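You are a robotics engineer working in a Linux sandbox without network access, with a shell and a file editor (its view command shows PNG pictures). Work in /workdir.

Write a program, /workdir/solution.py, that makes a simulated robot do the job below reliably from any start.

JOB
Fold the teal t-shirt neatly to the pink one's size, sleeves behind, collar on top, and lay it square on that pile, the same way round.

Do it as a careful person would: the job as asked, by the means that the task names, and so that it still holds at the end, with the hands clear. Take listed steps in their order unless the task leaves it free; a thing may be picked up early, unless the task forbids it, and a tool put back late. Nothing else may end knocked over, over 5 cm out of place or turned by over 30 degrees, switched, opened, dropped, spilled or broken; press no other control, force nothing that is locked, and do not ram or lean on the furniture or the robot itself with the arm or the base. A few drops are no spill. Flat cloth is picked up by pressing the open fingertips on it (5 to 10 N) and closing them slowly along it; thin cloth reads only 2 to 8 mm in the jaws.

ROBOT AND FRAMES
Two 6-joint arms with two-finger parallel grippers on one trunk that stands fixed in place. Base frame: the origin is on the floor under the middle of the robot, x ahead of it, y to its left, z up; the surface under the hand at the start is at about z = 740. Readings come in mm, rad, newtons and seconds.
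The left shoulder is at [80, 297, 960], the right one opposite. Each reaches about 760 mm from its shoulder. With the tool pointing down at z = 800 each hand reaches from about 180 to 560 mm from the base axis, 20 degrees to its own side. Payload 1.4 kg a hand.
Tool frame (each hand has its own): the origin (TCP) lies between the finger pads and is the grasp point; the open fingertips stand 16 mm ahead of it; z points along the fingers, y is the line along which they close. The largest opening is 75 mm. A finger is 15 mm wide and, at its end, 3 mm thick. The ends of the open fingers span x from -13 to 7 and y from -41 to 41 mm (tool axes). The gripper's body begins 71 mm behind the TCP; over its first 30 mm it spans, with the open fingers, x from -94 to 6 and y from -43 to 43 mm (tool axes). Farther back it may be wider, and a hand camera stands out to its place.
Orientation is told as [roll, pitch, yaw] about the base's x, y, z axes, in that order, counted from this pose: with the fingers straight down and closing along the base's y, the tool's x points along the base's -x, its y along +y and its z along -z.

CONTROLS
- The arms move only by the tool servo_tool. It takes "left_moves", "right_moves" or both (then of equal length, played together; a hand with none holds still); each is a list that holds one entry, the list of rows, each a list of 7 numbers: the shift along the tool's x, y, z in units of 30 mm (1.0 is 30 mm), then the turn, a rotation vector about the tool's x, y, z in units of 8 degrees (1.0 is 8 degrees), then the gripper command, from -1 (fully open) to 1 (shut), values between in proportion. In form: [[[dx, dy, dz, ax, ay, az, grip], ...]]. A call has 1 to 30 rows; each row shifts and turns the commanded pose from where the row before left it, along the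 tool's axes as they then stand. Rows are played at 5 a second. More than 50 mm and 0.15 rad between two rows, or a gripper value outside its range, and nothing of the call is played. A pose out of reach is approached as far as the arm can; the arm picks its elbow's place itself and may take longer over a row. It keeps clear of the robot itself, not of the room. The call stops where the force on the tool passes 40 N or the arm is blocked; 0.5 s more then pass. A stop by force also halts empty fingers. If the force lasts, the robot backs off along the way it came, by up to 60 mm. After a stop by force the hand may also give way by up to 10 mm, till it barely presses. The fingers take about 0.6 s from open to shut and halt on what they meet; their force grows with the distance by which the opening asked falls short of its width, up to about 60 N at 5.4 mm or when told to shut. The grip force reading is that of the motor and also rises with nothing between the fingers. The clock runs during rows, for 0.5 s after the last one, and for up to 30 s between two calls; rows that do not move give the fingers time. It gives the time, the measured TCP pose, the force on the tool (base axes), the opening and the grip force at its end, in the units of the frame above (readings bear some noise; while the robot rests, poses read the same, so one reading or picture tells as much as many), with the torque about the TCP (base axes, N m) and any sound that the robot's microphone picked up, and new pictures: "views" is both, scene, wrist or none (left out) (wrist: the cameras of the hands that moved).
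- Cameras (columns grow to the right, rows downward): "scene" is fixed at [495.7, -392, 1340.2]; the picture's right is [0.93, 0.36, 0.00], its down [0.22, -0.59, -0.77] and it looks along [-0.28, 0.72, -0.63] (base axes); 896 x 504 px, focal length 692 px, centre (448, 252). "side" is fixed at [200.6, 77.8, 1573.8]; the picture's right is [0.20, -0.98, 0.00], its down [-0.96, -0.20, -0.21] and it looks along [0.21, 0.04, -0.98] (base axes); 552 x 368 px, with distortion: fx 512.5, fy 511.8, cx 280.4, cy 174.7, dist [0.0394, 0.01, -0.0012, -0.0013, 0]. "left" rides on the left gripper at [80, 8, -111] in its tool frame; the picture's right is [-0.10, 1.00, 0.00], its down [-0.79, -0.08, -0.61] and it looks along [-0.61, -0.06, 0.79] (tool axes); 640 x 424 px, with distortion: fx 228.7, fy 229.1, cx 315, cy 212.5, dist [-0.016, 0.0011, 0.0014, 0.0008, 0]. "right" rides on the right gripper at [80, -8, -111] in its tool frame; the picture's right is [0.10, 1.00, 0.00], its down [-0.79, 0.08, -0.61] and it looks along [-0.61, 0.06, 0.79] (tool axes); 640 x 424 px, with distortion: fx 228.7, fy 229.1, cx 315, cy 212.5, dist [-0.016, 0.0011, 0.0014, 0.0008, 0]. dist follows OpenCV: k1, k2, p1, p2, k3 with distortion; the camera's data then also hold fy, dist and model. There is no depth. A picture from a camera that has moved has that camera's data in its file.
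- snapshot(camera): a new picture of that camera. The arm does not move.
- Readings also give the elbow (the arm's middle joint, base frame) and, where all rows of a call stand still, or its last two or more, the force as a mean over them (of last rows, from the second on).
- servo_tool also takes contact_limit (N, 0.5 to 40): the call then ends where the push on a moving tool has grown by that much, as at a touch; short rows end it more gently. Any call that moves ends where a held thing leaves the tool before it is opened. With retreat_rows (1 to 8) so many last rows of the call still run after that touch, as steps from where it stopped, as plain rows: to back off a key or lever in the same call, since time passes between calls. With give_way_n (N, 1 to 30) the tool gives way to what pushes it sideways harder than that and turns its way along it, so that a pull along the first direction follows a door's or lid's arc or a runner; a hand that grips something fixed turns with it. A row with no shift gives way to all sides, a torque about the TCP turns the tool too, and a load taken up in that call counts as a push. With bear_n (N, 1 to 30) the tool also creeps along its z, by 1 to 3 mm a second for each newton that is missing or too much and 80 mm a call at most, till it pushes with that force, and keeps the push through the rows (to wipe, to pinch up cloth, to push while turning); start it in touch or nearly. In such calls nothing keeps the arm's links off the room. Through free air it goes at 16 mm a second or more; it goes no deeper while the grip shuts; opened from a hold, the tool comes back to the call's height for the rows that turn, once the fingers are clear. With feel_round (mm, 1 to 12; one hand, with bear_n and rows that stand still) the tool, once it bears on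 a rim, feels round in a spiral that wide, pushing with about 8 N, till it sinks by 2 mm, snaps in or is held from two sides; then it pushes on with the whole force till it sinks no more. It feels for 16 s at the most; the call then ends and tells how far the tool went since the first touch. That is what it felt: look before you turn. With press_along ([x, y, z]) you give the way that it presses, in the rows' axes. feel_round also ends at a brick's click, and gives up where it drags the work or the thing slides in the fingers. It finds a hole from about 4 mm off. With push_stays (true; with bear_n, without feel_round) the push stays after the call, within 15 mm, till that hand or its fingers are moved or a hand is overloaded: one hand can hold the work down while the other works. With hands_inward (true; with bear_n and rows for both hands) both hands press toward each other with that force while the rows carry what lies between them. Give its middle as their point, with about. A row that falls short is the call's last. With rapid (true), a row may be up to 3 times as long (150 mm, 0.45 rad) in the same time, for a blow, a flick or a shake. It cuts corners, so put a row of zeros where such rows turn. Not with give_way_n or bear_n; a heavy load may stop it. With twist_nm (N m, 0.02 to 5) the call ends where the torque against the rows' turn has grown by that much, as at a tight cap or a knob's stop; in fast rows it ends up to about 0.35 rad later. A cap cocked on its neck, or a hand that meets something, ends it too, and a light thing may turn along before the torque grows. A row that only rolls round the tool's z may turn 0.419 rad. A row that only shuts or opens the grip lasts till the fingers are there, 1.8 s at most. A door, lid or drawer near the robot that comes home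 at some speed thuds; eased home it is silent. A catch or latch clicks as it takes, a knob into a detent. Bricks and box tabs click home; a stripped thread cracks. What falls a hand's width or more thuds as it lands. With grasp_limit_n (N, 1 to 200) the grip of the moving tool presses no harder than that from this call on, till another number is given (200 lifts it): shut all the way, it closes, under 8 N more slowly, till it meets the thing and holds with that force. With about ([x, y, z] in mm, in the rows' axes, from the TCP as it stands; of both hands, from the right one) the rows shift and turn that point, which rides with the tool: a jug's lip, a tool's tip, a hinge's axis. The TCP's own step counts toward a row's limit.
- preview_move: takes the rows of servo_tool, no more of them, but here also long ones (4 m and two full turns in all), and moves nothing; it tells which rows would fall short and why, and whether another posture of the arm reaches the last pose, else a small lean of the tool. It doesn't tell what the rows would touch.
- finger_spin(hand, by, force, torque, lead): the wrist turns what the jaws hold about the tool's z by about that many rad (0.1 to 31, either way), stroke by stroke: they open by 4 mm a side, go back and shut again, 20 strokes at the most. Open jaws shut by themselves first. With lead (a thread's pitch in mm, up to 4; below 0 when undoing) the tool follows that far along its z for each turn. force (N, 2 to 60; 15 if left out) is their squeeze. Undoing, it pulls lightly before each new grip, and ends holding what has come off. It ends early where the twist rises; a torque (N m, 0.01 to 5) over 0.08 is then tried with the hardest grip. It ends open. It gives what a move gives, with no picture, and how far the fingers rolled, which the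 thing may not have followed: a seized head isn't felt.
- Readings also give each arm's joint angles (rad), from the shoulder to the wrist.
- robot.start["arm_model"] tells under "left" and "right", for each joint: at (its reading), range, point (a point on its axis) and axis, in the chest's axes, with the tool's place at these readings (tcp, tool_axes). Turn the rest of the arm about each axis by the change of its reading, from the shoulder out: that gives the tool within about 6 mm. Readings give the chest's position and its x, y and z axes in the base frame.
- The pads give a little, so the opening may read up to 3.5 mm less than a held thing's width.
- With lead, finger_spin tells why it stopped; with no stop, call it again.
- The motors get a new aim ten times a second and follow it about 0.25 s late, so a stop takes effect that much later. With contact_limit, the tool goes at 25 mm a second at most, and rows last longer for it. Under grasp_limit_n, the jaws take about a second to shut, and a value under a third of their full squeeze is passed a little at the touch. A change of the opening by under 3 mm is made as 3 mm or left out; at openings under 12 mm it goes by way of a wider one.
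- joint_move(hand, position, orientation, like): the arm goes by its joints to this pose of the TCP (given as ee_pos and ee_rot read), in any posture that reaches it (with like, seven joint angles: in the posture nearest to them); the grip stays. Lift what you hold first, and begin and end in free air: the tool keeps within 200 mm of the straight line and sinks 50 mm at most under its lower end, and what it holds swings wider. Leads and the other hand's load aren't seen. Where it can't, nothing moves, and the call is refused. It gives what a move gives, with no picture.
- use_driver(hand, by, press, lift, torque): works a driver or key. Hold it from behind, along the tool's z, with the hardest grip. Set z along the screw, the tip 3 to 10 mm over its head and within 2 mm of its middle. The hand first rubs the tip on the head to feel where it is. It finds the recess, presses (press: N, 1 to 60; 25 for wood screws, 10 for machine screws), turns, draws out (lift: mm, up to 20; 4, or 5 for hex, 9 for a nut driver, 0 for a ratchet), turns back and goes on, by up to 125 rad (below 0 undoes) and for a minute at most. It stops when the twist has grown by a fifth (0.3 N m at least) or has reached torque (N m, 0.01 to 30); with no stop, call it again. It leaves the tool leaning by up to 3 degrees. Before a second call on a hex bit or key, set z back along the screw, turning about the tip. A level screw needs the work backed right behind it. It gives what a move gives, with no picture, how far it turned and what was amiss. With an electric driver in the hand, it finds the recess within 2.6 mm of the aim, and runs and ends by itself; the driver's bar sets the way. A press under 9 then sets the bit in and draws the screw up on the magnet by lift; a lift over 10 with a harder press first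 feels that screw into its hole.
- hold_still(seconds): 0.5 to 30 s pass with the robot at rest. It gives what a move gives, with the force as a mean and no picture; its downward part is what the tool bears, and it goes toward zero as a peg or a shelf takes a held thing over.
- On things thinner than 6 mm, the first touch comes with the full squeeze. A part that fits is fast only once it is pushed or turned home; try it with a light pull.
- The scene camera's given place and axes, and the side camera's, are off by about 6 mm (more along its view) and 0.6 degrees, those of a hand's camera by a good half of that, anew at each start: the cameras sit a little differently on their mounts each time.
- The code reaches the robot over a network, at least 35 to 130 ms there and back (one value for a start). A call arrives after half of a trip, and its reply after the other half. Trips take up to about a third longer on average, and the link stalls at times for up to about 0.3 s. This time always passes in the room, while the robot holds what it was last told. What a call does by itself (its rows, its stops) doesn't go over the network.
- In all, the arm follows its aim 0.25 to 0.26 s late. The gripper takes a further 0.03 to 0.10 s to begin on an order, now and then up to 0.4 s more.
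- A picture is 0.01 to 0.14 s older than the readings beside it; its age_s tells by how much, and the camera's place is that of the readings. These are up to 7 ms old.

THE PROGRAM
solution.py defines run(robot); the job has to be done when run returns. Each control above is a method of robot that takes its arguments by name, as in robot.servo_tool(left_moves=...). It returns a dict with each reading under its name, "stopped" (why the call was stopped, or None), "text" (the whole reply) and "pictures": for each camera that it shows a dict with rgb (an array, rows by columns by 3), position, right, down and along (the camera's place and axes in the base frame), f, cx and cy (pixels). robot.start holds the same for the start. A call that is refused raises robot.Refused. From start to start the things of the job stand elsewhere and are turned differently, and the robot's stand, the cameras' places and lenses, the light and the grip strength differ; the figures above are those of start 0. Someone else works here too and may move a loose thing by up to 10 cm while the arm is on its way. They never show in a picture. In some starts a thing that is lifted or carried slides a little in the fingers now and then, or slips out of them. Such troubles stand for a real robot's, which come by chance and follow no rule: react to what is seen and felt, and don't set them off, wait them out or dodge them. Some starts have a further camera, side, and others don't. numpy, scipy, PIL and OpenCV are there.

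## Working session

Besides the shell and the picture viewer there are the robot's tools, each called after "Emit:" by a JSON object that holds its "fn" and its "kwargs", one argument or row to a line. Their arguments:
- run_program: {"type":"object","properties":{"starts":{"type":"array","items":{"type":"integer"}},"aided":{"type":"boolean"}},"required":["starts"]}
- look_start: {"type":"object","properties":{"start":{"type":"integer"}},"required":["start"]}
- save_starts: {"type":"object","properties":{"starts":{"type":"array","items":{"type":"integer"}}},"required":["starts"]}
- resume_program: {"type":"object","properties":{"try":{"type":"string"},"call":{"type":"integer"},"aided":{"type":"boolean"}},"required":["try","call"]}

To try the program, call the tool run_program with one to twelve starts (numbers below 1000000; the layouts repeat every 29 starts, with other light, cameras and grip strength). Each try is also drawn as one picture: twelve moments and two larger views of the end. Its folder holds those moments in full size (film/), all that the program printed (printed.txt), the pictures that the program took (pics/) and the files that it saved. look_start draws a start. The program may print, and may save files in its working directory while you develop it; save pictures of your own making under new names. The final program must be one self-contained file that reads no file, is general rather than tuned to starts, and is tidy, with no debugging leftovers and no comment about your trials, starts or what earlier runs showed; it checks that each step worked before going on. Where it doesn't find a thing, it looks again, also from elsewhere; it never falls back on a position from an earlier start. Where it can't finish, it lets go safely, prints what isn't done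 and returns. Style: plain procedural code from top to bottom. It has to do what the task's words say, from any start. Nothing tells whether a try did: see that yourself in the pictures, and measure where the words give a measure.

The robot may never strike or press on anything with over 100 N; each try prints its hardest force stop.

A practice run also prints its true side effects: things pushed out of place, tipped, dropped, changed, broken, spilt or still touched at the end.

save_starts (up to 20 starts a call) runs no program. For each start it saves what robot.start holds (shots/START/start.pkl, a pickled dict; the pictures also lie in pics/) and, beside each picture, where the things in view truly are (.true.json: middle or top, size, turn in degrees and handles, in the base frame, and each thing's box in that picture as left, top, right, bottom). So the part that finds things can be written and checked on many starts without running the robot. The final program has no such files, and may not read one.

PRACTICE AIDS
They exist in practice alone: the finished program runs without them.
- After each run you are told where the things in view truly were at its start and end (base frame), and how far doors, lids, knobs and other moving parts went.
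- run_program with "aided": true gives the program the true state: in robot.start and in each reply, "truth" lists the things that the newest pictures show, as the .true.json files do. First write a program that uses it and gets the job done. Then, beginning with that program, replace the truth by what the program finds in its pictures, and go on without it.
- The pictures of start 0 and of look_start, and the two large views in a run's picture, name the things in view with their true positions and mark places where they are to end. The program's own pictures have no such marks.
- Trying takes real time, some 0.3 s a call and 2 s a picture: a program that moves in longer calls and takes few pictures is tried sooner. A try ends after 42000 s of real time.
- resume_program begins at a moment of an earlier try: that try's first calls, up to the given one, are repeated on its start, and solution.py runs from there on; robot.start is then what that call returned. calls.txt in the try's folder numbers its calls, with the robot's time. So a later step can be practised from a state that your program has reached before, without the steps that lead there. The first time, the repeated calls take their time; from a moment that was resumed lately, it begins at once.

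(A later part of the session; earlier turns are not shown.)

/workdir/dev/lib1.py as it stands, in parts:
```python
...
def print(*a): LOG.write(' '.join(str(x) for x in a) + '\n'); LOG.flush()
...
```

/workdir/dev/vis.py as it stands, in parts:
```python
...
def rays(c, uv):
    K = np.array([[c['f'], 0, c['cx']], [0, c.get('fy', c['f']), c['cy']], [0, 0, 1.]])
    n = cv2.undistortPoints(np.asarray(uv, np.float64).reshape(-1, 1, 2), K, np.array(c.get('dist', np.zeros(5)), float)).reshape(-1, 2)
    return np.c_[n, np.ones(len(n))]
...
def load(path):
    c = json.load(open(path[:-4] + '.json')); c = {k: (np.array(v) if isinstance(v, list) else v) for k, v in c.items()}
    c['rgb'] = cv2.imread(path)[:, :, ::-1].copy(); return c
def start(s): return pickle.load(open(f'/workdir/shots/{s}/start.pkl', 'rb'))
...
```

```bash
cd /workdir; cat src/d_see.py
```

```text
# ---------------------------------------------------------------- seeing

def place(frame, points):
    """Points given in a frame on the table, in the base frame."""
    cos, sin = heading(frame[2])
    return np.asarray(points, float)[..., :2] @ [[cos, sin], [-sin, cos]] + frame[:2]


def within(frame, points):
    """Points given in the base frame, in a frame on the table."""
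    cos, sin = heading(frame[2])
    return (np.asarray(points, float)[..., :2] - frame[:2]) @ [[cos, -sin], [sin, cos]]


def along_outline(corners, z):
    """Points 1 mm apart round a polygon, at the height z."""
    ring = np.vstack([corners, corners[:1]])
    way = np.r_[0, np.cumsum(np.linalg.norm(np.diff(ring, axis=0), axis=1))]
    at = np.arange(0, way[-1])
    return np.c_[np.interp(at, way, ring[:, 0]), np.interp(at, way, ring[:, 1]), np.full(len(at), z)]


def tints(rgb):
    """Red and blue against green, as logarithms, so that shade does not change them."""
    shade = np.log(cv2.GaussianBlur(rgb.astype(np.float32), (0, 0), 1.0) + 6)
    return shade[..., [0, 2]] - shade[..., [1]]


def colour_cast(picture):
    """How far a camera's colours are off, as the teal shirt shows it."""
    tint = tints(picture['rgb']).reshape(-1, 2)
    teal = tint[tint[:, 0] < -0.38]
    return np.median(teal, axis=0) - TEAL if len(teal) > 2000 else np.zeros(2)


def to_pixels(view, points):
    seen = (points - view['position']) @ view['axes'].T
    return seen[:, :2] / np.maximum(seen[:, 2:], 1.0) * np.diag(view['lens'])[:2] + view['lens'][:2, 2]


def to_level(view, pixels, z):
    rays = np.c_[pixels, np.ones(len(pixels))] @ np.linalg.inv(view['lens']).T @ view['axes']
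    return view['position'] + rays * (z - view['position'][2]) / np.minimum(rays[:, 2:], -1e-3)


def read_picture(picture, cast):
    """A picture without its lens distortion, sorted into colours."""
    lens = np.array([[picture['f'], 0, picture['cx']], [0, picture.get('fy', picture['f']), picture['cy']], [0, 0, 1]])
    rgb = cv2.undistort(picture['rgb'], lens, np.array(picture.get('dist', np.zeros(5)), float))
    red, blue = np.moveaxis(tints(rgb) - cast, -1, 0)
    sure = (red < -0.38) & (abs(blue) < 0.15)
    teal = (red < -0.2) & grown(sure, 3)
    position = np.array(picture['position'], float)
    return dict(lens=lens, position=position, pivot=position, free=np.ones_like(teal), teal=teal,
                axes=np.array([picture['right'], picture['down'], picture['along']], float),
                wood=(red > 0.04) & (red < 0.42) & (blue < -0.16),
                pink=(red + blue > 0.12) & (blue > -0.1) & (red < 0.6) & (rgb[..., 0] > 70),
                motif=~teal & (rgb[..., 0] > 1.7 * np.median(np.r_[rgb[..., 0][sure], 70])))


def hand_view(picture, cast, tip, axes, opening, roll):
    """A hand camera's picture, with the gripper marked and the wrist's error in roll taken out."""
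    view = dict(read_picture(picture, cast), pivot=tip)
    ends = [(x, y * (opening / 2 + 7), 4) for x in (-17, 11) for y in (-1, 1)]
    body = [(x, y * 54, z) for x in (-96, 10) for y in (-1, 1) for z in (-75, -117)]
    gripper = cv2.convexHull(to_pixels(view, tip + np.array(ends + body) @ axes.T).astype(np.int32))
    view['free'] = cv2.fillConvexPoly(view['free'].astype(np.uint8), gripper, 0) > 0
    return leaned(view, (0, 0, 0), roll)


def grown(mask, pixels):
    return cv2.dilate(mask.astype(np.uint8), np.ones((2 * pixels + 1, 2 * pixels + 1))) > 0


def leaned(view, lean, roll=0.0):
    """The view with its camera turned about the pivot by lean[:2] and roll, and raised by lean[2]."""
    turn = Rot.from_rotvec([lean[0], lean[1], roll], degrees=True).as_matrix()
    position = view['pivot'] + turn @ (view['position'] - view['pivot']) + [0, 0, lean[2]]
    return dict(view, axes=view['axes'] @ turn.T, position=position)


def rim_of(inside, outside):
    """Pixels on the rim of the patches of inside where outside borders them, and the rim's normals there."""
    soft = cv2.GaussianBlur(inside.astype(np.float32), (0, 0), 1.5)
    rims = cv2.findContours((soft > 0.5).astype(np.uint8), cv2.RETR_LIST, cv2.CHAIN_APPROX_NONE)[0]
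    pixels = np.vstack([np.zeros((0, 2), int)] + [rim[:, 0] for rim in rims if len(rim) > 30])
    pixels = pixels[np.pad(grown(outside, 4)[3:-3, 3:-3], 3)[pixels[:, 1], pixels[:, 0]]]
    slope = np.dstack(np.gradient(soft)[::-1])[pixels[:, 1], pixels[:, 0]]
    normals = -slope / (np.linalg.norm(slope, axis=1, keepdims=True) + 1e-6)
    return pixels + 0.5 * normals, normals


def from_above(view, picture, z, step):
    """The picture as seen from above on the level z: cell (i, j) lies at step * (i, j) + CORNER."""
    cells = np.moveaxis(np.mgrid[:int(900 / step), :int(1300 / step)], 0, -1)
    points = np.c_[(step * cells + CORNER).reshape(-1, 2), np.full(cells.size // 2, z)]
    pixels = to_pixels(view, points).reshape(cells.shape).astype(np.float32)
    return cv2.remap(picture.astype(np.float32), pixels, None, cv2.INTER_LINEAR)


def largest_patch(view, mask, z):
    """Points 2 mm apart that fill the hull of the mask's largest patch on the level z."""
    top = (from_above(view, mask, z, 2) > 0.5).astype(np.uint8)
    rims = cv2.findContours(cv2.morphologyEx(top, cv2.MORPH_OPEN, np.ones((3, 3))), cv2.RETR_EXTERNAL, cv2.CHAIN_APPROX_SIMPLE)[0]
    patch = np.zeros_like(top)
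    if rims:
        cv2.fillPoly(patch, [cv2.convexHull(max(rims, key=cv2.contourArea))], 1)
    return 2.0 * np.argwhere(patch) + CORNER


def measure(patch, near):
    """The frame in the middle of a four-sided patch, headed about along near; its length, and its widths along it."""
    edge = cv2.minAreaRect(patch.astype(np.float32))[2]
    frame = np.r_[patch.mean(0), near + (edge - near + 45) % 90 - 45]
    for _ in range(3):
        u, v = within(frame, patch).T
        bands = np.linspace(u.min() + 45, u.max() - 45, 9)
        sides = np.array([(v[abs(u - band) < 3].min(), v[abs(u - band) < 3].max()) for band in bands])
        slope, offset = np.polyfit(bands, sides.mean(1), 1)
        frame = np.r_[place(frame, [(u.min() + u.max()) / 2, offset]), frame[2] + np.degrees(slope)]
    return frame, np.ptp(u), np.ptp(sides, axis=1)


def flat_rim(view):
    return rim_of(view['teal'], view['wood'])


def strip_rim(view):
    return rim_of(view['teal'], view['wood'] | view['motif'] & view['free'])


def pile_rim(view):
    return rim_of(view['pink'], ~grown(view['teal'] | ~view['free'], 9))


def model_of(view, rim, frame, z):
    """A rim as points in the frame, to find the same thing again from elsewhere."""
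    points = within(frame, to_level(view, rim[0], z))
    return np.c_[points, np.full(len(points), z)]


def search_shirt(view, headings, u_from=-50):
    """The frame in which the shirt's shape, from u_from to the collar, best covers teal amid bare table."""
    top = from_above(view, view['teal'] * 1.0 - view['wood'], CLOTH, 5)
    cells = 5.0 * np.moveaxis(np.mgrid[-70:71, -70:71], 0, -1)
    best = (-np.inf, None)
    for angle in headings:
        frame = np.r_[-300 * heading(angle), angle]
        shape = cv2.fillPoly(np.zeros(cells.shape[:2], np.uint8), [(place(frame, SHIRT)[:, ::-1] / 5 + 70).round().astype(np.int32)], 1)
        stencil = (2.0 * shape - grown(shape, 8)) * (within(frame, cells)[..., 0] > u_from)
        score = cv2.filter2D(top, -1, stencil.astype(np.float32), borderType=cv2.BORDER_CONSTANT)
        if score.max() > best[0]:
            best = score.max(), frame + np.r_[5.0 * np.array(np.unravel_index(score.argmax(), score.shape)) + CORNER, 0]
    return best[1]


def match(view, rim, model, frame, lean=(0, 0, 0)):
    """Lays the model's points on the rim; the camera may lean, as the arm's readings are only roughly right.

    Returns the model's frame, the lean, and the share of the model in view that has met the rim.
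    """
    pixels, normals = rim
    if len(pixels) < 60:
        return np.array(frame), np.array(lean), 0.0

    def drawn(guess, points):
        return to_pixels(leaned(view, guess[3:]), np.c_[place(guess, points), points[:, 2]])

    def misses(guess, points, weight):
        return np.r_[weight * ((drawn(guess, points) - pixels) * normals).sum(1), (guess - start) * [0.1, 0.1, 0.3, 2, 2, 0.8]]

    guess = start = np.r_[frame, lean].astype(float)
    for reach in (25, 25, 18, 12, 8, 8, 5, 3, 2, 2):
        gaps, nearest = cKDTree(drawn(guess, model)).query(pixels)
        guess = least_squares(misses, guess, args=(model[nearest], 1 / (1 + (gaps / reach) ** 2)), max_nfev=4).x
    spots = drawn(guess, model)
    inside = spots[(spots > 0).all(1) & (spots < np.array(view['free'].shape[::-1]) - 1).all(1)]
    inside = inside[view['free'][inside[:, 1].astype(int), inside[:, 0].astype(int)]]
    return guess[:3], guess[3:], (cKDTree(pixels).query(inside)[0] < 3).sum() / max(len(inside), 150)
```

```bash
cd /workdir; cat src/e_job.py; cat dev/x_dev.py dev/mk.sh dev/var.py
```

```text
# ---------------------------------------------------------------- the job

def look(rig, hand):
    picture = rig['robot'].snapshot(camera=hand)['pictures'][hand]
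    return hand_view(picture, rig['cast'][hand], *tip_pose(rig, hand), rig['now'][hand + '_grip_width'], rig['roll'][hand])


def true_heading(rig, shirt):
    """The shirt's heading as a fixed camera sees it; unlike the hands' cameras these are not turned."""
    for camera in [name for name in ('scene', 'side') if name in rig['cast']]:
        view = read_picture(rig['robot'].snapshot(camera=camera)['pictures'][camera], rig['cast'][camera])
        frame, _, met = match(view, flat_rim(view), along_outline(SHIRT, CLOTH), shirt)
        if met > 0.3 and abs(frame[2] - shirt[2]) < 10:
            return frame[2]
    return shirt[2]


def find_shirt(rig):
    """The flat shirt's frame. Its known shape also tells how the hands' cameras lean when they look down on it."""
    model = along_outline(SHIRT, CLOTH)
    for x, y in ((0, 0), (70, 60), (20, -90)):
        rig['opening'].update({h: 22 for h in HANDS})
        glide(rig, [{h: OVERVIEW[h] + [x, y, 0, 0, 0] for h in HANDS}])
        views = {h: look(rig, h) for h in HANDS}
        fits = {h: match(view, flat_rim(view), model, search_shirt(view, range(-60, 61, 8))) for h, view in views.items()}
        if min(met for _, _, met in fits.values()) > 0.6:
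            angle = true_heading(rig, fits[LEFT][0])
            for h, (frame, lean, _) in fits.items():
                rig['roll'][h] += angle - frame[2]
                view = leaned(views[h], (0, 0, 0), angle - frame[2])
                fits[h] = match(view, flat_rim(view), model, np.r_[frame[:2], angle], lean)
                rig['overview'][h] = rig['aim'][h], fits[h][1]
            return fits[RIGHT][0]
    raise Trouble('I do not see the teal t-shirt lying flat')


def overview(rig, hand, step=(0, 0)):
    """A picture from where the lean of this hand's camera is known, or from near there."""
    aim, lean = rig['overview'][hand]
    glide(rig, [{hand: aim + [*step, 0, 0, 0]}])
    return leaned(look(rig, hand), lean)


def find_pile(rig):
    """The pink shirt's frame, size and outline."""
    for step in ((0, 0), (0, -110), (90, -110), (0, -260)):
        view = overview(rig, RIGHT, step)
        patch = largest_patch(view, view['pink'], PILE_RIM)
        if len(patch) > 6000:
            frame, length, widths = measure(patch, 0)
            rim = pile_rim(view)
            model = model_of(view, rim, frame, PILE_RIM)
            model = model[(abs(model[:, :2]) < np.array([length, widths.max()]) / 2 + 12).all(1)]
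            round_it = np.unique(np.arctan2(model[:, 1], model[:, 0]) // 0.1)
            if len(round_it) > 56:
                return dict(frame=frame, length=length, width=widths.max(), model=model)
    raise Trouble('I do not see the pink t-shirt')


def pinch(rig, grips, frame, model, rim_in, level):
    """Pinches the cloth at grips, (u, v, yaw, tilt) in its frame, each hand aiming by its own camera.

    Returns the cloth's frame as each hand has it, or None if the cloth is not where it was seen or was missed.
    """
    hands = list(grips)
    frames, leans = {h: frame for h in hands}, {h: np.zeros(3) for h in hands}

    def over(height):
        return {h: (*place(frames[h], grips[h]), level + height - leans[h][2], *grips[h][2:]) for h in hands}

    def sight():
        worst = 0
        for h in hands:
            view = look(rig, h)
            frames[h], leans[h], met = match(view, rim_in(view), model, frames[h], leans[h] * [1, 1, 0])
            off = np.linalg.norm(place(frames[h], grips[h]) - view['pivot'][:2])
            worst = max(worst, off if met > 0.45 else np.inf)
        return worst

    rig['opening'].update({h: PINCH for h in hands})
    glide(rig, [over(80), over(36)])
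    off = sight()
    if 14 < off < 60:
        glide(rig, [over(36)])
        off = sight()
    if off <= 14:
        glide(rig, [over(11)], 100)
        bear(rig, hands, [PINCH] * 8, 0.2)
        if sight() <= 16:
            bear(rig, hands, [*range(PINCH - 4, 7, -4), 0, 0, 0], 1.0)
            set_fingers(rig, hands, 0)
            if all(holds(rig, h) for h in hands):
                return frames
            set_fingers(rig, hands, 22)
    shift(rig, hands, [(0, 0, 90)])
    return None


def take_hem(rig, shirt, fold):
    """The right hand takes the hem on the right fold line and draws the shirt within the left hand's reach."""
    for _ in range(4):
        u = 35 + max(0, 222 - place(shirt, (35, -fold))[0])
        glide(rig, [{LEFT: (420, 260, 930, 0, 10)}])
        if pinch(rig, {RIGHT: (u, -fold, shirt[2] + 5, -12)}, shirt, along_outline(SHIRT, CLOTH), flat_rim, TABLE):
            shift(rig, [RIGHT], [(0, -5, 60)])
            glide(rig, [{RIGHT: (240, -100, TABLE + 170, 30, 0)}], 125)
            return u
        shirt = find_shirt(rig)
    raise Trouble('I could not pick up the hem')


def take_shoulder(rig, fold):
    """The left hand takes the right shoulder on the fold line."""
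    model = along_outline(SHIRT, CLOTH)
    model = model[(model[:, 0] > 380) & (model[:, 1] > -130)]
    for y in (80, 160, 20, 80):
        glide(rig, [{LEFT: (480, y, TABLE + 170, -15, 25)}])
        view = look(rig, LEFT)
        top, _, met = match(view, flat_rim(view), model, search_shirt(view, range(-30, 51, 8), 370))
        if met > 0.5:
            spot, yaw = (SHOULDER, -fold - 3), top[2] - 10
            if pinch(rig, {LEFT: (*spot, yaw, least_tilt(LEFT, place(top, spot), yaw))}, top, model, flat_rim, TABLE):
                shift(rig, [LEFT], [(0, 0, 70)])
                return
    raise Trouble('I could not pick up the shoulder')


def lay_strip(rig, strip, u_hem, fold):
    """Hangs the shirt from its right fold line and lays it down to and fro, so that both sides end up behind."""
    half = (SHOULDER - u_hem) / 2 + 3

    def key(middle, angle, height):
        reach = half * heading(angle)
        return {LEFT: (*(middle + reach), TABLE + height, angle - 10, 27), RIGHT: (*(middle - reach), TABLE + height, angle, 0)}

    def over(v):
        return place(strip, ((SHOULDER + u_hem) / 2 - 242, v))

    left, right = (tip_pose(rig, h)[0][:2] for h in HANDS)
    middle, angle = (left + right) / 2, np.degrees(np.arctan2(*(left - right)[::-1]))
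    glide(rig, [key(middle + [20, 15], angle + 5, 200), key((middle + over(-60)) / 2 + [10, 0], (angle + strip[2]) / 2, 310),
                key(over(-60), strip[2], 395)], 125)
    turn = 2 * fold + TURN
    way = [(-60, 388), (-52, 365), (30, 292), (338 - turn, turn), (315 - turn, turn - 22),
           (-18, fold - 12), (22 - fold, 30), (7 - fold, 13)]
    glide(rig, [key(over(v), strip[2], height) for v, height in way], 110)
    let_go(rig, HANDS, -22 * heading(strip[2] + 90))


def find_strip(rig, angle):
    """The frame at the middle of the shirt once its sides are folded, its widths and its outline."""
    for step in ((0, 0), (60, 0), (0, 70)):
        view = overview(rig, LEFT, step)
        patch = largest_patch(view, view['teal'], CLOTH + 3)
        if len(patch) > 15000:
            frame, length, widths = measure(patch, angle)
            if 470 < length < 535:
                frame[:2] = place(frame, (length / 2 - UPPER, 0))
                return frame, widths, model_of(view, strip_rim(view), frame, CLOTH + 3)
    raise Trouble('the sides did not fold into a straight strip')


def carrying(frames, z, tilts, spread=0):
    """The hands' aims for holding the shirt's middle across their frames."""
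    return {h: (*place(frames[h], (0, SIDE[h] * (GRIP + spread))), z, frames[h][2] - 90 + TWIST[h], tilts[h]) for h in HANDS}


def moved(frames, u, v=0):
    return {h: np.r_[place(frame, (u, v)), frame[2]] for h, frame in frames.items()}


def sight_pile(rig, pile):
    """The pile's frame as each hand has it, taken from where it will lay the shirt down."""
    for height in (75, 110, 60):
        frames = {h: pile['frame'] for h in HANDS}
        glide(rig, [carrying(moved(frames, 0, 40), PILE_TOP + 170, LAY_TILT, 30), carrying(frames, PILE_TOP + height, LAY_TILT, 10)])
        views = {h: look(rig, h) for h in HANDS}
        fits = {h: match(view, pile_rim(view), pile['model'], pile['frame']) for h, view in views.items()}
        shift(rig, HANDS, [(0, 30, 110)], 220)
        if min(met for _, _, met in fits.values()) > 0.4:
            return {h: np.r_[frame[:2], pile['frame'][2]] for h, (frame, _, _) in fits.items()}
        glide(rig, [{LEFT: rig['overview'][LEFT][0]}])
        pile.update(find_pile(rig))
    raise Trouble('I do not see the pile from close by')


def take_middle(rig, angle):
    """Both hands pinch the strip across its middle, through the sides that lie folded behind."""
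    for _ in range(4):
        glide(rig, [{LEFT: rig['overview'][LEFT][0], RIGHT: (330, -200, 980, 0, 0)}])
        strip, _, model = find_strip(rig, angle)
        yaws = {h: strip[2] - 90 + TWIST[h] for h in HANDS}
        tilt = max(least_tilt(RIGHT, place(strip, (0, -GRIP)), yaws[RIGHT]), 18)
        tilts = {LEFT: min(tilt + 13, 40), RIGHT: tilt}
        glide(rig, [carrying({h: strip for h in HANDS}, TABLE + 130, tilts, 35)])
        frames = pinch(rig, {h: (0, SIDE[h] * GRIP, yaws[h], tilts[h]) for h in HANDS}, strip, model, strip_rim, TABLE + 4)
        if frames:
            shift(rig, HANDS, [(0, 0, 60)])
            return {h: np.r_[frames[h][:2], strip[2]] for h in HANDS}, tilts
    raise Trouble('I could not pick up the folded shirt')


def lay_on_pile(rig, strips, tilts, piles):
    """Lifts the strip so that it hangs in halves, and lays it on the pile from the far edge toward the robot."""
    high = PILE_TOP + 262
    hover = moved(piles, HOVER)

    def between(way, turned, z):
        share = np.array([way ** 1.5, way, turned])
        frames = {h: strips[h] + share * (hover[h] - strips[h]) for h in HANDS}
        return carrying(frames, z, {h: tilts[h] + turned * (LAY_TILT[h] - tilts[h]) for h in HANDS}, STRETCH)

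    glide(rig, [between(0.05, 0.05, TABLE + 170), between(0.15, 0.3, high - 20), between(0.42, 0.75, high + 5),
                between(0.7, 1, high + 5), between(1, 1, high)], 125)
    way = [(HOVER - 7, 242), (HOVER - 85, 165), (HOVER - 155, 97), (END + 18, 40), (END, 20)]
    glide(rig, [carrying(moved(piles, u), PILE_TOP + height, LAY_TILT, STRETCH) for u, height in way], 110)
    let_go(rig, HANDS)


def above_pile(rig, pile):
    x, y = place(pile['frame'], (-15, 0))
    glide(rig, [{LEFT: rig['overview'][LEFT][0], RIGHT: (x, y, 985, pile['frame'][2], 0)}])
    return look(rig, RIGHT)


def check_result(rig, pile, lean):
    view = leaned(above_pile(rig, pile), lean)
    patch = within(pile['frame'], largest_patch(view, view['teal'], PILE_TOP + 8))
    beyond = np.r_[patch.max(0), -patch.min(0)] - np.tile([pile['length'], pile['width']], 2) / 2
    print('beyond the far, left, near and right edge:', beyond.round())


def run(robot):
    rig = dict(robot=robot, now=robot.start, opening={h: 75 for h in HANDS}, aim={h: np.zeros(5) for h in HANDS},
               roll={h: 0.0 for h in HANDS}, overview={},
               cast={camera: colour_cast(picture) for camera, picture in robot.start['pictures'].items()})
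    try:
        shirt = find_shirt(rig)
        pile = find_pile(rig)
        fold = (pile['width'] - NARROWER) / 2
        beside = max(place(pile['frame'], (u, pile['width'] / 2))[1] for u in (0, 120)) + 295
        strip = np.array([np.clip(shirt[0] + 140, 385, 430), np.clip(beside, 100, 140), 75])
        u_hem = take_hem(rig, shirt, fold)
        take_shoulder(rig, fold)
        lay_strip(rig, strip, u_hem, fold)
        view = above_pile(rig, pile)
        pile['frame'], lean, _ = match(view, pile_rim(view), pile['model'], pile['frame'])
        piles = sight_pile(rig, pile)
        strips, tilts = take_middle(rig, strip[2])
        lay_on_pile(rig, strips, tilts, piles)
        check_result(rig, pile, lean)
    except Trouble as trouble:
        print('Not done:', trouble)


# ---- dev logging (not part of the final program)
import os, time, traceback, sys
np.set_printoptions(precision=1, suppress=True, linewidth=200)
LOG = open('log.txt', 'w'); T0 = time.time(); N = [0]
def log(*a): LOG.write(' '.join(str(x) for x in a) + '\n'); LOG.flush()
def start_number(): return int(os.environ.get('DRY') or os.getcwd().split('start')[-1])
def stage():
    names = [f.name for f in traceback.extract_stack()]; names = names[names.index('run') + 2:] if 'run' in names else names
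    return '/'.join(n for n in names if n not in ('stage', 'play', 'glide', 'match', 'run', 'look', 'logged', '<dictcomp>'))[:30]
_play, _match, _look, _run, _measure = play, match, look, run, measure
def true_teal(r):
    for t in r.get('truth', []):
        if 'teal' in t['name']: log('   TRUE', np.array(t['own_corners']).astype(int).tolist(), t['neck'], t['top_z'], 'wall %.0f' % (time.time() - T0))
def play(rig, rows, **kw):
    st = stage(); extra = st.startswith(SHOW) and 'bear_n' not in kw and st.count('/') == 0
    _play(rig, rows, **kw, **({'views': 'both'} if extra else {})); r = rig['now']; N[0] += 1
    for h in rows:
        log('%3d %-26s t=%.1f %s' % (N[0], st, r['clock'], h[0]), tip_pose(rig, h)[0], np.degrees(r[h + '_ee_rot']).round(), 'F', np.array(r[h + '_ft_force']).round(), 'w', r[h + '_grip_width'], r[h + '_grasp_force'], r['stopped'] or '')
    for l in r['text'].split('\n'):
        if 'reach' in l or 'sound' in l or 'left the' in l: log('   !!', l[:200])
    if extra: true_teal(r)
SHOW = ('lay_strip', 'lay_on_pile')
def look(rig, hand):
    N[0] += 1; return _look(rig, hand)
def match(view, rim, model, frame, lean=(0, 0, 0)):
    r = _match(view, rim, model, frame, lean); log('    match', stage(), 'frame', r[0], 'moved', r[0] - frame, 'lean', r[1], 'met %.2f' % r[2], len(rim[0])); return r
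def measure(patch, near):
    r = _measure(patch, near); log('    measure', stage(), r[0], 'len %.0f' % r[1], r[2].round()); return r
def run(robot):
    v = VAR.get(start_number(), {}); globals().update(v); log('VAR', v)
    _run(robot)
    if not os.environ.get('DRY'):
        for cam in ('scene', 'side'):
            if cam in robot.start['pictures']: true_teal(robot.snapshot(camera=cam))
cd /workdir; cat src/a_head.py src/b_kin.py src/c_move.py src/d_see.py src/e_job.py dev/x_dev.py dev/var.py > solution.py
VAR = {}
```

```bash
cd /workdir; cat dev/dry2.py dev/clear.py dev/base.py dev/kin.py dev/pt.py; ls shots | head -40; ls runs
```

```text
"""Kinematic dry run: row limits, reach, rough clearance."""
import sys, os, pickle, json, numpy as np
from scipy.spatial.transform import Rotation as Rot
os.environ['DRY']=sys.argv[1]
ns={}; exec(open('/workdir/solution.py').read(), ns)
k={}
for f in ('base','kin','clear'): exec(open(f'/workdir/dev/{f}.py').read(),k)
class Fake:
    Refused=RuntimeError
    def __init__(s,n):
        s.start=pickle.load(open(f'/workdir/shots/{n}/start.pkl','rb')); s.start['truth']=json.load(open(f'/workdir/shots/{n}/pics/000_right.true.json'))['things']; s.r=dict(s.start); s.r['text']=''
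        s.t=[t for t in s.start['truth'] if 'teal' in t['name']][0]
    def snapshot(s,camera): return s.r
    def check(s,rig,tag,path):
        n=len(list(path.values())[0][0]); P={h:[(t-16*R[:,2],R) for t,R in zip(*path[h])] if h in path else [k['pose'](s.r,h)]*n for h in ('left','right')}
        g=[k['arm_gap'](a,b) for a,b in zip(P['left'],P['right'])]; m={h[0]:round(min(k['margin'](h,*x) for x in P[h]),2) for h in path}; b={h[0]:round(min(k['body_gap'](h,*x) for x in P[h])) for h in path}
        w=max(k['wall_y']('left',*x) for x in P['left']); lean={h[0]:round(np.degrees(np.arccos(np.clip(-P[h][-1][1][2,2],-1,1)))) for h in path}
        bad=min(g)<15 or min(m.values())<-0.01 or min(b.values())<0 or w>410
        if bad or len(sys.argv)>2: print('%-8s rows %d gap %.0f@%d'%(tag,n,min(g),np.argmin(g)),'margin',{a:float(x) for a,x in m.items()},'body',b,'wall %.0f'%w,'lean',lean,'<<<' if bad else '')
        if tag=='A1 pull': s.t.update(own_corners=[[0,0,0],[0,0,0],[535,-200,742],[0,0,0]],neck=[595,72,742])
        if tag=='park':
            V=ns['VAR'][int(sys.argv[1])]; f=ns['frame'](V['c'],V['phi']); s.t.update(own_corners=[[*f(-242,30),0],[*f(-242,-30),0],[0,0,0],[0,0,0]],neck=[*f(242,0),0])
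    def servo_tool(s,**kw):
        r=dict(s.r)
        for h in('left','right'):
            if h+'_moves' not in kw: continue
            rows=np.array(kw[h+'_moves'][0]); assert len(rows)<=30
            p,R=k['pose'](r,h)
            for row in rows:
                assert np.linalg.norm(row[:3])*30<=50 and np.linalg.norm(row[3:6])*np.radians(8)<=0.15, row
                p=p+R@row[:3]*30; R=R@Rot.from_rotvec(row[3:6]*np.radians(8)).as_matrix()
            if 'bear_n' in kw: p[2]=742-16*R[2,2]
            r[h+'_ee_pos']=p.tolist(); r[h+'_ee_rot']=Rot.from_matrix(R@k['R0']).as_euler('xyz').tolist(); r[h+'_grip_width']=max(2.5,(1-row[6])*37.5)
        r['clock']+=len(rows)*0.2+0.6; s.r=r; return r
f=Fake(int(sys.argv[1])%29); ns['run'](f); print(sys.argv[1],'time %.0f'%f.r['clock'])
# rough clearance model fitted to preview_move replies (dev only)
def _frames(h,p,R):
    q=ik(h,p,R)
    if q is None: return None,None
    e=np.array([np.cos(q[0]),np.sin(q[0]),0]); up=np.array([0,0,1.]); d=lambda a: e*np.sin(a)+up*np.cos(a)
    S=np.array([60,300*SIDE[h],960.])+20*e; E=S+264*d(q[1]); W=E+252.3*d(q[1]+q[2]-0.24); pitch=q[1]+q[2]+q[3]
    V=W+74*d(pitch); b=d(pitch-np.pi/2); E2=E+60*d(q[1]+q[2]-np.pi/2)
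    lin=lambda a,b,n:[a+(b-a)*t for t in np.linspace(0,1,n)]
    T=lambda x,y,z:p+R@np.array([x,y*SIDE[h],z])
    g=[lin(S,E,6),lin(E2,W,7),lin(W,V,3),[V+b*40],[V+b*65],lin(T(-44,0,-166),T(-44,0,-110),3),
       [T(-75,20,-85),T(-75,-20,-85)],[T(-10,25,-85),T(-10,-25,-85)],[T(80,8,-111)],[T(20,8,-115),T(50,8,-113)],[T(0,0,0),T(-10,0,-30)],[T(-40,0,-60)]]
    return np.array([x for a in g for x in a]),np.array([i for i,a in enumerate(g) for x in a])
_RA=np.array([48.9,52.1,36,35,34.1,32,18,20.5,10,15.8,8,14.8]); _RP=np.array([45,40,40,35,30,40,30.7,22.4,6,6.9,30,22.4])
def arm_gap(l,r):
    a,G=_frames('left',*l); b,_=_frames('right',*r)
    if a is None or b is None: return -99
    return (np.linalg.norm(a[:,None]-b[None],axis=2)-_RA[G][:,None]-_RA[G][None]).min()
def body_gap(h,p,R):
    P,G=_frames(h,p,R)
    if P is None: return -99
    d=np.stack([P[:,0]-181.4,P[:,2]-865],-1); box=np.linalg.norm(np.maximum(d,0),axis=-1)+np.minimum(d.max(-1),0)-_RP[G]
    mount=np.where(P[:,2]<1000,np.hypot(P[:,0]-60,np.abs(P[:,1])-300)-70-_RP[G],99)
    return min(box[G>1].min(),mount[G>1].min())
def wall_y(h,p,R):
    P,G=_frames(h,p,R)
    return 999 if P is None else (P[:,1]+np.maximum(_RA,22)[G])[G>0].max()
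import time, pickle
import numpy as np, cv2
from scipy.spatial.transform import Rotation as Rot, Slerp
np.set_printoptions(precision=1, suppress=True, linewidth=200)
R0 = np.diag([-1.0, 1.0, -1.0])
HANDS = ('left', 'right')
def pose(r, h):
    return np.array(r[h + '_ee_pos'], float), Rot.from_euler('xyz', r[h + '_ee_rot']).as_matrix() @ R0
def ori(yaw=0, tilt=0, roll=0):
    """yaw about z; tilt>0 points the fingers away (along the yaw direction)"""
    return Rot.from_euler('ZYX', [yaw, -tilt, roll], degrees=True).as_matrix() @ R0
def grip(w): return float(np.clip(1 - 2 * w / 75.0, -1, 1))
def rows_for(p0, Ra, path):
    rows = []
    for p, R, w in path:
        rows.append([*(Ra.T @ (p - p0) / 30.0), *(Rot.from_matrix(Ra.T @ R).as_rotvec() / np.radians(8)), grip(w)])
        p0, Ra = p, R
    return [[float(v) for v in r] for r in rows]
def line(p0, Ra, p1, Rb, w, n):
    rv = Rot.from_matrix(Ra.T @ Rb).as_rotvec()
    return [(p0 + (p1 - p0) * t, Ra @ Rot.from_rotvec(rv * t).as_matrix(), w) for t in np.arange(1, n + 1) / n]
def show(tag, r, hands=HANDS):
    for h in hands:
        print('%-10s t=%.1f %s' % (tag, r['clock'], h[0]), np.array(r[h + '_ee_pos']), np.degrees(r[h + '_ee_rot']), 'F', np.array(r[h + '_ft_force']), 'w', r[h + '_grip_width'], 'gf', r[h + '_grasp_force'], r['stopped'] or '')
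SIDE = {'left': 1.0, 'right': -1.0}
def ik(h, p, R):
    """Joint angles (turn, shoulder, elbow, wrist pitch, wrist side, roll), wrist point; None if too far."""
    z, x = R[:, 2], R[:, 0]
    w = p - 166 * z - 44 * x - [60, 300 * SIDE[h], 960]
    q1 = np.arctan2(w[1], w[0]); e = np.array([np.cos(q1), np.sin(q1), 0]); a = np.array([-e[1], e[0], 0])
    q5 = np.arcsin(np.clip(z @ a, -1, 1)); pitch = np.arctan2(z @ e, z[2]) % (2 * np.pi)
    r, up = w @ e - 20 - 74 * np.sin(pitch), w[2] - 74 * np.cos(pitch)
    d = np.hypot(r, up); c = (d * d - 264 ** 2 - 252.3 ** 2) / (2 * 264 * 252.3)
    if abs(c) > 1: return None
    bend = np.arccos(c); q2 = np.arctan2(r, up) - np.arctan2(252.3 * np.sin(bend), 264 + 252.3 * c)
    q3 = bend + 0.24; q4 = pitch - q2 - q3
    b = np.cos(pitch) * e - np.sin(pitch) * np.array([0, 0, 1.])
    q6 = np.arctan2(np.cross(b, x) @ z, b @ x)
    return np.array([q1, q2, q3, q4, q5, q6])
def margin(h, p, R):
    q = ik(h, p, R)
    if q is None: return -1.0
    return min(q[2] - 0.5, 3.0 - q[2], 1.5 - abs(q[3]), 1.45 - abs(q[4]), 2.0 - abs(q[5]), 2.0 - q[1])
def leaned(yaw, lean, toward):
    """Tool with that yaw, its fingers leaning by lean degrees toward the compass direction toward."""
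    t = np.radians(toward)
    return Rot.from_rotvec(np.radians(lean) * np.array([np.sin(t), -np.cos(t), 0])).as_matrix() @ ori(yaw)
def radial(h, p): return np.degrees(np.arctan2(p[1] - 300 * SIDE[h], p[0] - 60))
"""offline perception helpers"""
import sys; sys.path.insert(0,'/workdir/dev')
import vis, glob, time, pickle
for f in ('a_head','b_kin','d_see'): exec(open(f'/workdir/src/{f}.py').read())
np.set_printoptions(precision=1,suppress=True,linewidth=200)
def offline(path,opening=42):
    c=vis.load(path); h='left' if 'left' in path else 'right'; d=vis.start(0); c0=d['pictures'][h]; R0=Rot.from_euler('xyz',d[h+'_ee_rot']).as_matrix()@DOWN
    M=R0.T@vis.cam_axes(c0).T; off=R0.T@(np.array(c0['position'])-d[h+'_ee_pos']); R=vis.cam_axes(c).T@M.T; tip=c['position']-R@off+16*R[:,2]
    import os; cast=colour_cast(vis.load(os.path.dirname(path)+f'/000_{h}.png'))
    v=hand_view(c,cast,tip,R,opening,0); v['rgb']=cv2.undistort(c['rgb'],v['lens'],np.array(c['dist'],float)); return v
def true_frame(s):
    t=vis.truth(s%29)['teal t-shirt']; oc=np.array(t['own_corners'])[:,:2]; o=(oc[0]+oc[1])/2; u=np.array(t['neck'][:2])-o; return np.r_[o,np.degrees(np.arctan2(u[1],u[0]))]
def draw(v,rim,model,frame,lean,text=''):
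    im=v['rgb'][:,:,::-1].copy(); im[~v['free']]//=2
    for x,y in rim[0].round().astype(int): im[y,x]=(0,255,255)
    for x,y in to_pixels(leaned(v,lean),np.c_[place(frame,model),model[:,2]])[::4]:
        if 0<=x<639 and 0<=y<423: cv2.circle(im,(int(round(x)),int(round(y))),1,(0,0,255),-1)
    cv2.putText(im,text,(5,415),0,0.6,(0,255,255),2); return im
def sheet(ims,n,out='/tmp/m1.png',w=None):
    ims=list(ims)+[ims[0]*0]*(-len(ims)%n); im=np.vstack([np.hstack(ims[i:i+n]) for i in range(0,len(ims),n)])
    if w: im=cv2.resize(im,None,fx=w/im.shape[1],fy=w/im.shape[1],interpolation=cv2.INTER_AREA)
    cv2.imwrite(out,im)
0
1
10
11
12
13
14
15
16
17
18
19
2
20
21
22
23
24
25
26
27
28
3
4
5
6
7
8
9
002_start1
004_start0
005_start19
005_start21
005_start26
006_start12
006_start19
006_start21
006_start26
006_start5
007_start0
007_start19
007_start21
007_start26
008_start12
008_start13
008_start15
008_start18
008_start19
008_start21
008_start25
008_start26
008_start28
008_start3
008_start5
008_start8
009_start12
009_start13
009_start15
009_start18
009_start19
009_start21
009_start25
009_start26
009_start28
009_start3
009_start5
009_start8
```

```bash
cd /workdir; cat shots/0/pics/*scene*.true.json; ls shots/0 shots/0/pics; cat dev/e5.py
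```

```text
{"time_s": 0.0, "things": [{"name": "teal t-shirt", "centre": [489.0, 122.0, 742.0], "corners": [[233.0, -66.0, 743.0], [621.0, -150.0, 743.0], [610.0, 399.0, 743.0], [226.0, 299.0, 742.0]], "top_z": 748.0, "own_corners": [[226.0, 299.0, 742.0], [233.0, -66.0, 743.0], [621.0, -150.0, 743.0], [610.0, 399.0, 743.0]], "lies_open": 1.0, "neck": [713.0, 127.0, 742.0], "box": [319, 264, 860, 504]}, {"name": "folded pink t-shirt", "centre": [334.0, -323.0, 771.0], "size": [215.0, 244.0, 21.0], "yaw": -90.0, "tilt": 0, "foot_top_z": [761.0, 781.0]}, {"name": "folded grey t-shirt", "centre": [331.0, -320.0, 750.0], "size": [215.0, 244.0, 21.0], "yaw": -93.0, "tilt": 0, "foot_top_z": [738.0, 762.0]}]}shots/0:
pics
start.pkl

shots/0/pics:
000_left.json
000_left.png
000_left.true.json
000_right.json
000_right.png
000_right.true.json
000_scene.json
000_scene.png
000_scene.true.json
000_side.json
000_side.png
000_side.true.json
def frame(c, phi):
    u = heading(phi); v = heading(phi + 90)
    return lambda a, b: np.array(c, float) + a * u + b * v
VAR = {
 5:  dict(phi=90, c=(385, 125), L=(-40, 30), R=(30, 27), half=85),
 26: dict(phi=75, c=(405, 135), L=(-38, 28), R=(5, 28), half=85),
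 19: dict(phi=75, c=(405, 135), L=(-38, 28), R=(5, 28), half=85),
 21: dict(phi=80, c=(395, 130), L=(-60, 28), R=(50, 26), half=85),
 25: dict(phi=80, c=(410, 140), L=(-40, 28), R=(15, 30), half=88),
 12: dict(phi=80, c=(395, 130), L=(-40, 28), R=(20, 28), half=78),
 8:  dict(phi=80, c=(400, 135), L=(-40, 28), R=(12, 28), half=92),
}
def pipeline(rig, o, yaw, pile, pyaw, V):
    shirt = frame(o, yaw); phi = V['phi']
    n0 = shirt(35, -107); n0 = shirt(max(35, 35 + 222 - n0[0]), -107); u0 = (n0 - o) @ heading(yaw)
    glide(rig, 'pre', [{LEFT: (420, 260, 930, 0, 10), RIGHT: (270, -30, 900, 5, 0)}], speed=240)
    pinch(rig, 'A1', {RIGHT: (*n0, yaw + 5, -12)})
    glide(rig, 'A1 pull', [{RIGHT: (n0[0], n0[1] - 10, TABLE + 70, 5, -10)}, {RIGHT: (240, -100, TABLE + 180, 30, 0)}], speed=125, views='both')
    oc, neck = true_teal(rig); f0, a = carried([(387, -274), (484, 0)], [oc[2], neck], (445, -110))
    tilt = next((t for t in range(0, 40) if room(LEFT, np.r_[f0, TABLE], tool_axes(a - 10, t)[None])[0] > 0.08), 40)
    pinch(rig, 'A2', {LEFT: (*f0, a - 10, tilt)}, views='wrist')
    span = (445 - u0) / 2 + 3; mid = (445 + u0) / 2 - 242
    def key(c, ang, z):
        d = span * heading(ang)
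        return {LEFT: (*(c + d), TABLE + z, ang - 10, 27), RIGHT: (*(c - d), TABLE + z, ang, 0)}
    strip = frame(V['c'], phi); lay = lambda v, z: key(strip(mid, v), phi, z)
    n1 = tip_pose(rig, RIGHT)[0][:2]; c = (n1 + f0) / 2; a0 = np.degrees(np.arctan2(*(f0 - n1)[::-1]))
    glide(rig, 'A lift', [{LEFT: (*f0, TABLE + 70, a - 10, tilt), RIGHT: rig['aim'][RIGHT]}, key(c + [20, 15], a0 + 5, 200), key((c + strip(mid, -60)) / 2 + [10, 0], (a0 + phi) / 2, 310), lay(-60, 395)], speed=125)
    glide(rig, 'A top', [lay(-60, 388)], speed=100, hold=2, views='both'); true_teal(rig)
    glide(rig, 'A lay1', [lay(-52, 365), lay(30, 292), lay(118, 220)], speed=110, views='both'); snap(rig, 'side'); true_teal(rig)
    glide(rig, 'A lay2', [lay(95, 198), lay(-18, 95), lay(-85, 30), lay(-100, 13)], speed=110); true_teal(rig)
    let_go(rig, 'A', -heading(phi + 90))
    glide(rig, 'park', [{LEFT: (330, 330, 980, 0, 0), RIGHT: (300, -330, 950, 0, 0)}], speed=240, views='both'); snap(rig, 'side')
    oc, neck = true_teal(rig); hem = (oc[0] + oc[1]) / 2; a = np.degrees(np.arctan2(*(neck - hem)[::-1])); strip = frame(neck, a)
    gl, gr = strip(-246, V['half']), strip(-246, -V['half'])
    glide(rig, 'pre', [{LEFT: (gl[0], gl[1] + 60, 880, *V['L']), RIGHT: (gr[0] - 20, gr[1] - 120, 880, *V['R'])}], speed=240)
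    pinch(rig, 'C', {LEFT: (*gl, *V['L']), RIGHT: (*gr, *V['R'])}, z=TABLE + 6, views='both')
    c = (gl + gr) / 2; half = V['half'] + 2
    def key(c, ang, z):
        d = half * heading(ang + 90); s = np.clip((a - ang) / a, 0, 1)
        return {LEFT: (*(c + d), z, (1 - s) * V['L'][0] + s * (ang - 85), V['L'][1]), RIGHT: (*(c - d), z, (1 - s) * V['R'][0] + s * (ang + V.get('Rend', -60 if V['R'][0] < 40 else -30)), (1 - s) * V['R'][1])}
    H = 781 + 262; top = frame(pile, pyaw); lay = lambda u, z: key(top(u, 0), pyaw, z)
    glide(rig, 'C lift', [key(c, a, TABLE + 60), key(c + [0, -25], a - 6, TABLE + 170), key(c + [0, -60], a - 25, H - 20)], speed=125, views='both'); snap(rig, 'side'); true_teal(rig)
    m = np.array([420., -60])
    glide(rig, 'C over', [key(m, pyaw + 20, H + 5), key((m + top(125, 0)) / 2, pyaw, H + 5), lay(125, H)], speed=125, hold=2, views='both'); snap(rig, 'side'); true_teal(rig)
    glide(rig, 'C lay', [lay(118, H - 20), lay(40, H - 97), lay(-30, H - 165)], speed=110, views='both'); snap(rig, 'side')
    glide(rig, 'C lay', [lay(-92, 781 + 40), lay(-110, 781 + 20)], speed=100, views='both'); true_teal(rig)
    let_go(rig, 'C', -heading(pyaw) * 0.3)
    glide(rig, 'end', [{LEFT: (330, 60, 950, -60, 0), RIGHT: (pile[0] + 70, pile[1], 930, 0, 0)}], speed=240, views='both'); true_teal(rig)
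    glide(rig, 'end', [{LEFT: (380, -100, 830, 100 - 180, 10), RIGHT: (260, -480, 980, 0, 0)}], speed=240, views='both')
    glide(rig, 'end', [{LEFT: (330, 200, 950, 0, 0), RIGHT: (220, -520, 980, 0, 0)}], speed=240, views='both'); snap(rig, 'side')
def let_go(rig, tag, away, opening=22.0):
    for h in HANDS: rig['opening'][h] = opening
    servo(rig, tag + ' open', {h: [[0, 0, 0, 0, 0, 0, grip_value(opening)]] * 2 for h in HANDS})
    at = {h: tip_pose(rig, h)[0] for h in HANDS}
    glide(rig, tag + ' off', [{h: (*(at[h] + [*(away * d), z]), *rig['aim'][h][3:]) for h in HANDS} for d, z in ((20, 12), (25, 70))], speed=125)
def survey(rig, o, yaw, rng):
    shirt = frame(o, yaw)
    for i in range(16):
        k = {}
        for h in HANDS:
            while True:
                p = np.array([rng.uniform(260, 560), rng.uniform(190, 290) if h == LEFT else rng.uniform(-160, -30), rng.uniform(790, 1000)]); y = rng.uniform(-100, 100); t = rng.uniform(-5, 35)
                R = tool_axes(y, t); look = R @ [-0.61, 0, 0.79]; cam = p + R @ [80, 0, -127]
                hit = cam + look * (TABLE - cam[2]) / min(look[2], -0.2)
                if room(h, p, R[None])[0] > 0.1 and np.linalg.norm(hit[:2] - shirt(260, 0)) < 280: break
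            k[h] = (*p, y, t)
        glide(rig, 'view', [k], speed=240, views='wrist', hold=1)
def trials(rig, o, yaw, rng):
    shirt = frame(o, yaw); out = []
    for i, (u, v) in enumerate([(310, 120), (230, 155), (130, 125), (300, 150), (190, 125), (120, 155)]):
        op = float(rng.choice([26, 34, 42, 50])); force = int(rng.choice([5, 8])); step = float(rng.choice([4, 8])); tilt = float(rng.choice([0, 25]))
        spots = {h: (*shirt(u, SIDE[h] * v), rng.choice([0, 80]) if u < 300 else -SIDE[h] * 10, tilt if u < 300 else 27) for h in HANDS}
        for h in HANDS: rig['opening'][h] = op
        key = lambda up: {h: (s[0], s[1], TABLE + up, s[2], s[3]) for h, s in spots.items()}
        glide(rig, 'over', [key(70), key(16)], speed=220, views='wrist')
        close_on(rig, 'T', spots, op, force, step)
        glide(rig, 'lift', [key(45)], speed=150, views='wrist')
        log('TRIAL', op, force, step, [(s[2], s[3], rig['now'][h + '_grip_width'], rig['now'][h + '_grasp_force']) for h, s in spots.items()])
        for h in HANDS: rig['opening'][h] = 40
        glide(rig, 'drop', [key(60)], speed=100)
def run(robot):
    rig, o, yaw, pile, pyaw = begin(robot); s = start_number(); rng = np.random.default_rng(s)
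    if s in VAR: pipeline(rig, o, yaw, pile, pyaw, VAR[s])
    else: survey(rig, o, yaw, rng); trials(rig, o, yaw, rng)
```

```bash
cd /workdir; cat > dev/dry3.py <<'EOF'
"""Dry run with drawn pictures: code paths, row limits, reach, rough clearance."""
import sys, os, pickle, json, traceback, numpy as np, cv2
from scipy.spatial.transform import Rotation as Rot
os.environ['DRY']=sys.argv[1]
ns={}; exec(open('/workdir/solution.py').read(), ns)
k={}
for f in ('base','kin','clear'): exec(open(f'/workdir/dev/{f}.py').read(),k)
place,SHIRT=ns['place'],ns['SHIRT']
def col(t,g): return tuple(float(x) for x in ((g+6)*np.exp([t[0],0,t[1]])-6))
def rect(a,b): return np.array([(-a,-b),(a,-b),(a,b),(-a,b)],float)
class Fake:
    class Refused(Exception): pass
    def __init__(s,n):
        s.start=pickle.load(open(f'/workdir/shots/{n}/start.pkl','rb')); T={t['name']:t for t in json.load(open(f'/workdir/shots/{n}/pics/000_scene.true.json'))['things']+json.load(open(f'/workdir/shots/{n}/pics/000_right.true.json'))['things']}
        t=T['teal t-shirt']; oc=np.array(t['own_corners'])[:,:2]; o=(oc[0]+oc[1])/2; u=np.array(t['neck'][:2])-o
        s.teal=(place(np.r_[o,np.degrees(np.arctan2(u[1],u[0]))],SHIRT),742); p=T['folded pink t-shirt']; s.pile=np.r_[p['centre'][:2],(p['yaw']+90+90)%180-90]
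        s.r=dict(s.start); s.r['text']=''; s.mount={}; s.worst={}
        for h in ('left','right'):
            c=s.start['pictures'][h]; p,R=k['pose'](s.start,h); s.mount[h]=(R.T@(np.array(c['position'])-p),np.array([c['right'],c['down'],c['along']])@R)
        s.start['pictures']={c:s.draw(c) for c in s.start['pictures']}
    def draw(s,camera):
        c=dict(s.start['pictures'][camera]); c['dist']=[0]*5
        if camera in s.mount:
            p,R=k['pose'](s.r,camera); c['position']=p+R@s.mount[camera][0]; c['right'],c['down'],c['along']=s.mount[camera][1]@R.T
        A=np.array([c['right'],c['down'],c['along']]); H,W=c['rgb'].shape[:2]; im=np.zeros((H,W,3),np.uint8); im[:]=col((.18,-.3),140)
        yy,xx=np.mgrid[:H,:W]; rays=np.dstack([(xx-c['cx'])/c['f'],(yy-c['cy'])/c.get('fy',c['f']),np.ones((H,W))])@A
        for (poly,z),t in sorted((((place(s.pile,rect(122,107.5)),771),(.25,.06)),(s.teal,(-.57,-.02))),key=lambda a:a[0][1]):
            P=np.array(c['position'])+rays*((z-c['position'][2])/np.minimum(rays[...,2:],-1e-3)); m=np.zeros((1600,2000),np.uint8); cv2.fillPoly(m,[((poly+[0,1000])[:,::-1]).round().astype(np.int32)],1)
            im[m[np.clip(P[...,0].round(),0,1599).astype(int),np.clip(P[...,1].round()+1000,0,1999).astype(int)]>0]=col(t,130)
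        c['rgb']=im; return c
    def snapshot(s,camera):
        return dict(s.r,pictures={camera:s.draw(camera)})
    def preview_move(s,**kw): return dict(text='')
    def hold_still(s,**kw): return s.r
    def servo_tool(s,**kw):
        r=dict(s.r); st=ns['stage'](); P={}; json.dumps(kw); n=len((kw.get('left_moves') or kw.get('right_moves'))[0]); assert 0<n<=30
        for h in('left','right'):
            p,R=k['pose'](r,h); P[h]=[(p,R)]*n
            if h+'_moves' not in kw: continue
            rows=np.array(kw[h+'_moves'][0]); assert len(rows)==n; P[h]=[]
            for row in rows:
                assert np.linalg.norm(row[:3])*30<=50 and np.linalg.norm(row[3:6])*np.radians(8)<=0.15, (st,row)
                p=p+R@row[:3]*30; R=R@Rot.from_rotvec(row[3:6]*np.radians(8)).as_matrix(); P[h].append((p,R))
            if 'bear_n' in kw: p[2]=742-16*R[2,2]
            r[h+'_ee_pos']=p.tolist(); r[h+'_ee_rot']=Rot.from_matrix(R@k['R0']).as_euler('xyz').tolist(); r[h+'_grip_width']=max(2.5,(1-row[6])*37.5)
        hands=[h for h in P if h+'_moves' in kw]
        g=[k['arm_gap'](a,b) for a,b in zip(P['left'],P['right'])]; m={h[0]:round(float(min(k['margin'](h,*x) for x in P[h])),2) for h in hands}; b={h[0]:round(min(k['body_gap'](h,*x) for x in P[h])) for h in hands}
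        w=max(k['wall_y']('left',*x) for x in P['left']); lean={h[0]:round(np.degrees(np.arccos(np.clip(-P[h][-1][1][2,2],-1,1)))) for h in hands}
        bad=min(g)<12 or min(m.values())<-0.01 or min(b.values())<0 or w>410
        if bad or len(sys.argv)>2: print(sys.argv[1],'%-28s rows %d gap %.0f@%d'%(st,n,min(g),np.argmin(g)),'margin',m,'body',b,'wall %.0f'%w,'lean',lean,'<<<' if bad else '')
        fr=sys._getframe()
        loc={}
        while fr: loc.setdefault(fr.f_code.co_name,fr.f_locals); fr=fr.f_back
        if st.startswith('take_shoulder') and not hasattr(s,'pulled'): s.pulled=1; s.teal=(place(np.r_[np.array([590,85])-484*ns['heading'](12),12],SHIRT),742)
        if st.startswith('lay_strip'): s.teal=(place(loc['lay_strip']['strip'],rect(250,103)+[8,0]),745)
        if st.startswith('lay_on_pile/let_go'): s.teal=(place(s.pile,rect(122,107)),792)
        r['clock']+=n*0.2+0.6; r['pictures']={}; s.r=r; return r
f=Fake(int(sys.argv[1])%29); ns['run'](f); print(sys.argv[1],'time %.0f'%f.r['clock'])
EOF
bash dev/mk.sh; mkdir -p /tmp/dry; cd /tmp/dry; time python3 /workdir/dev/dry3.py 0 v; cat log.txt | grep -v '^ *[0-9]' | head -40; nproc
```

```text
0 find_shirt/servo_tool        rows 4 gap 108@3 margin {'l': 0.03, 'r': 0.06} body {'l': 99, 'r': 99} wall 329 lean {'l': 1, 'r': 4} 
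0 find_pile/overview/servo_tool rows 2 gap 108@0 margin {'r': 0.06} body {'r': 99} wall 313 lean {'r': 4} 
0 find_pile/overview/servo_tool rows 4 gap 128@0 margin {'r': 0.07} body {'r': 99} wall 313 lean {'r': 2} 
0 find_pile/overview/servo_tool rows 4 gap 227@0 margin {'r': 0.06} body {'r': 99} wall 313 lean {'r': 5} 
0 find_pile/overview/servo_tool rows 5 gap 255@0 margin {'r': 0.04} body {'r': 99} wall 313 lean {'r': 2} 
Not done: I do not see the pink t-shirt
0 time 7
VAR {}
    match find_shirt frame [229.3 117.2   1.2] moved [-1.5  8.2 -2.8] lean [0.1 0.  0.1] met 1.00 859
    match find_shirt frame [229.4 117.    1.2] moved [-1.4  7.9 -2.8] lean [-0.   0.   0.4] met 1.00 723
    match find_shirt/true_heading frame [227.  117.5   1.1] moved [-2.2  0.2 -0.1] lean [ 0.   0.2 -0.8] met 1.00 872
    match find_shirt frame [229.2 117.4   1.1] moved [-0.   0.1 -0. ] lean [0.1 0.  0.1] met 1.00 859
    match find_shirt frame [229.5 117.    1.1] moved [ 0.2  0.  -0. ] lean [-0.   0.   0.5] met 1.00 723
    measure find_pile/measure [ 335.3 -314.5  -11.4] len 274 [119. 166. 212. 217. 217. 217. 217. 217. 217.]
    measure find_pile/measure [ 334. -323.    0.] len 244 [214. 214. 214. 214. 214. 214. 214. 214. 214.]
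    measure find_pile/measure [ 375.  -306.5  -47.5] len 260 [ 73. 105. 137. 168. 200. 232. 214. 164. 114.]
    measure find_pile/measure [ 334. -323.    0.] len 244 [214. 214. 214. 214. 214. 214. 214. 214. 214.]
2
real	0m3.063s
user	0m2.729s
sys	0m0.400s
```

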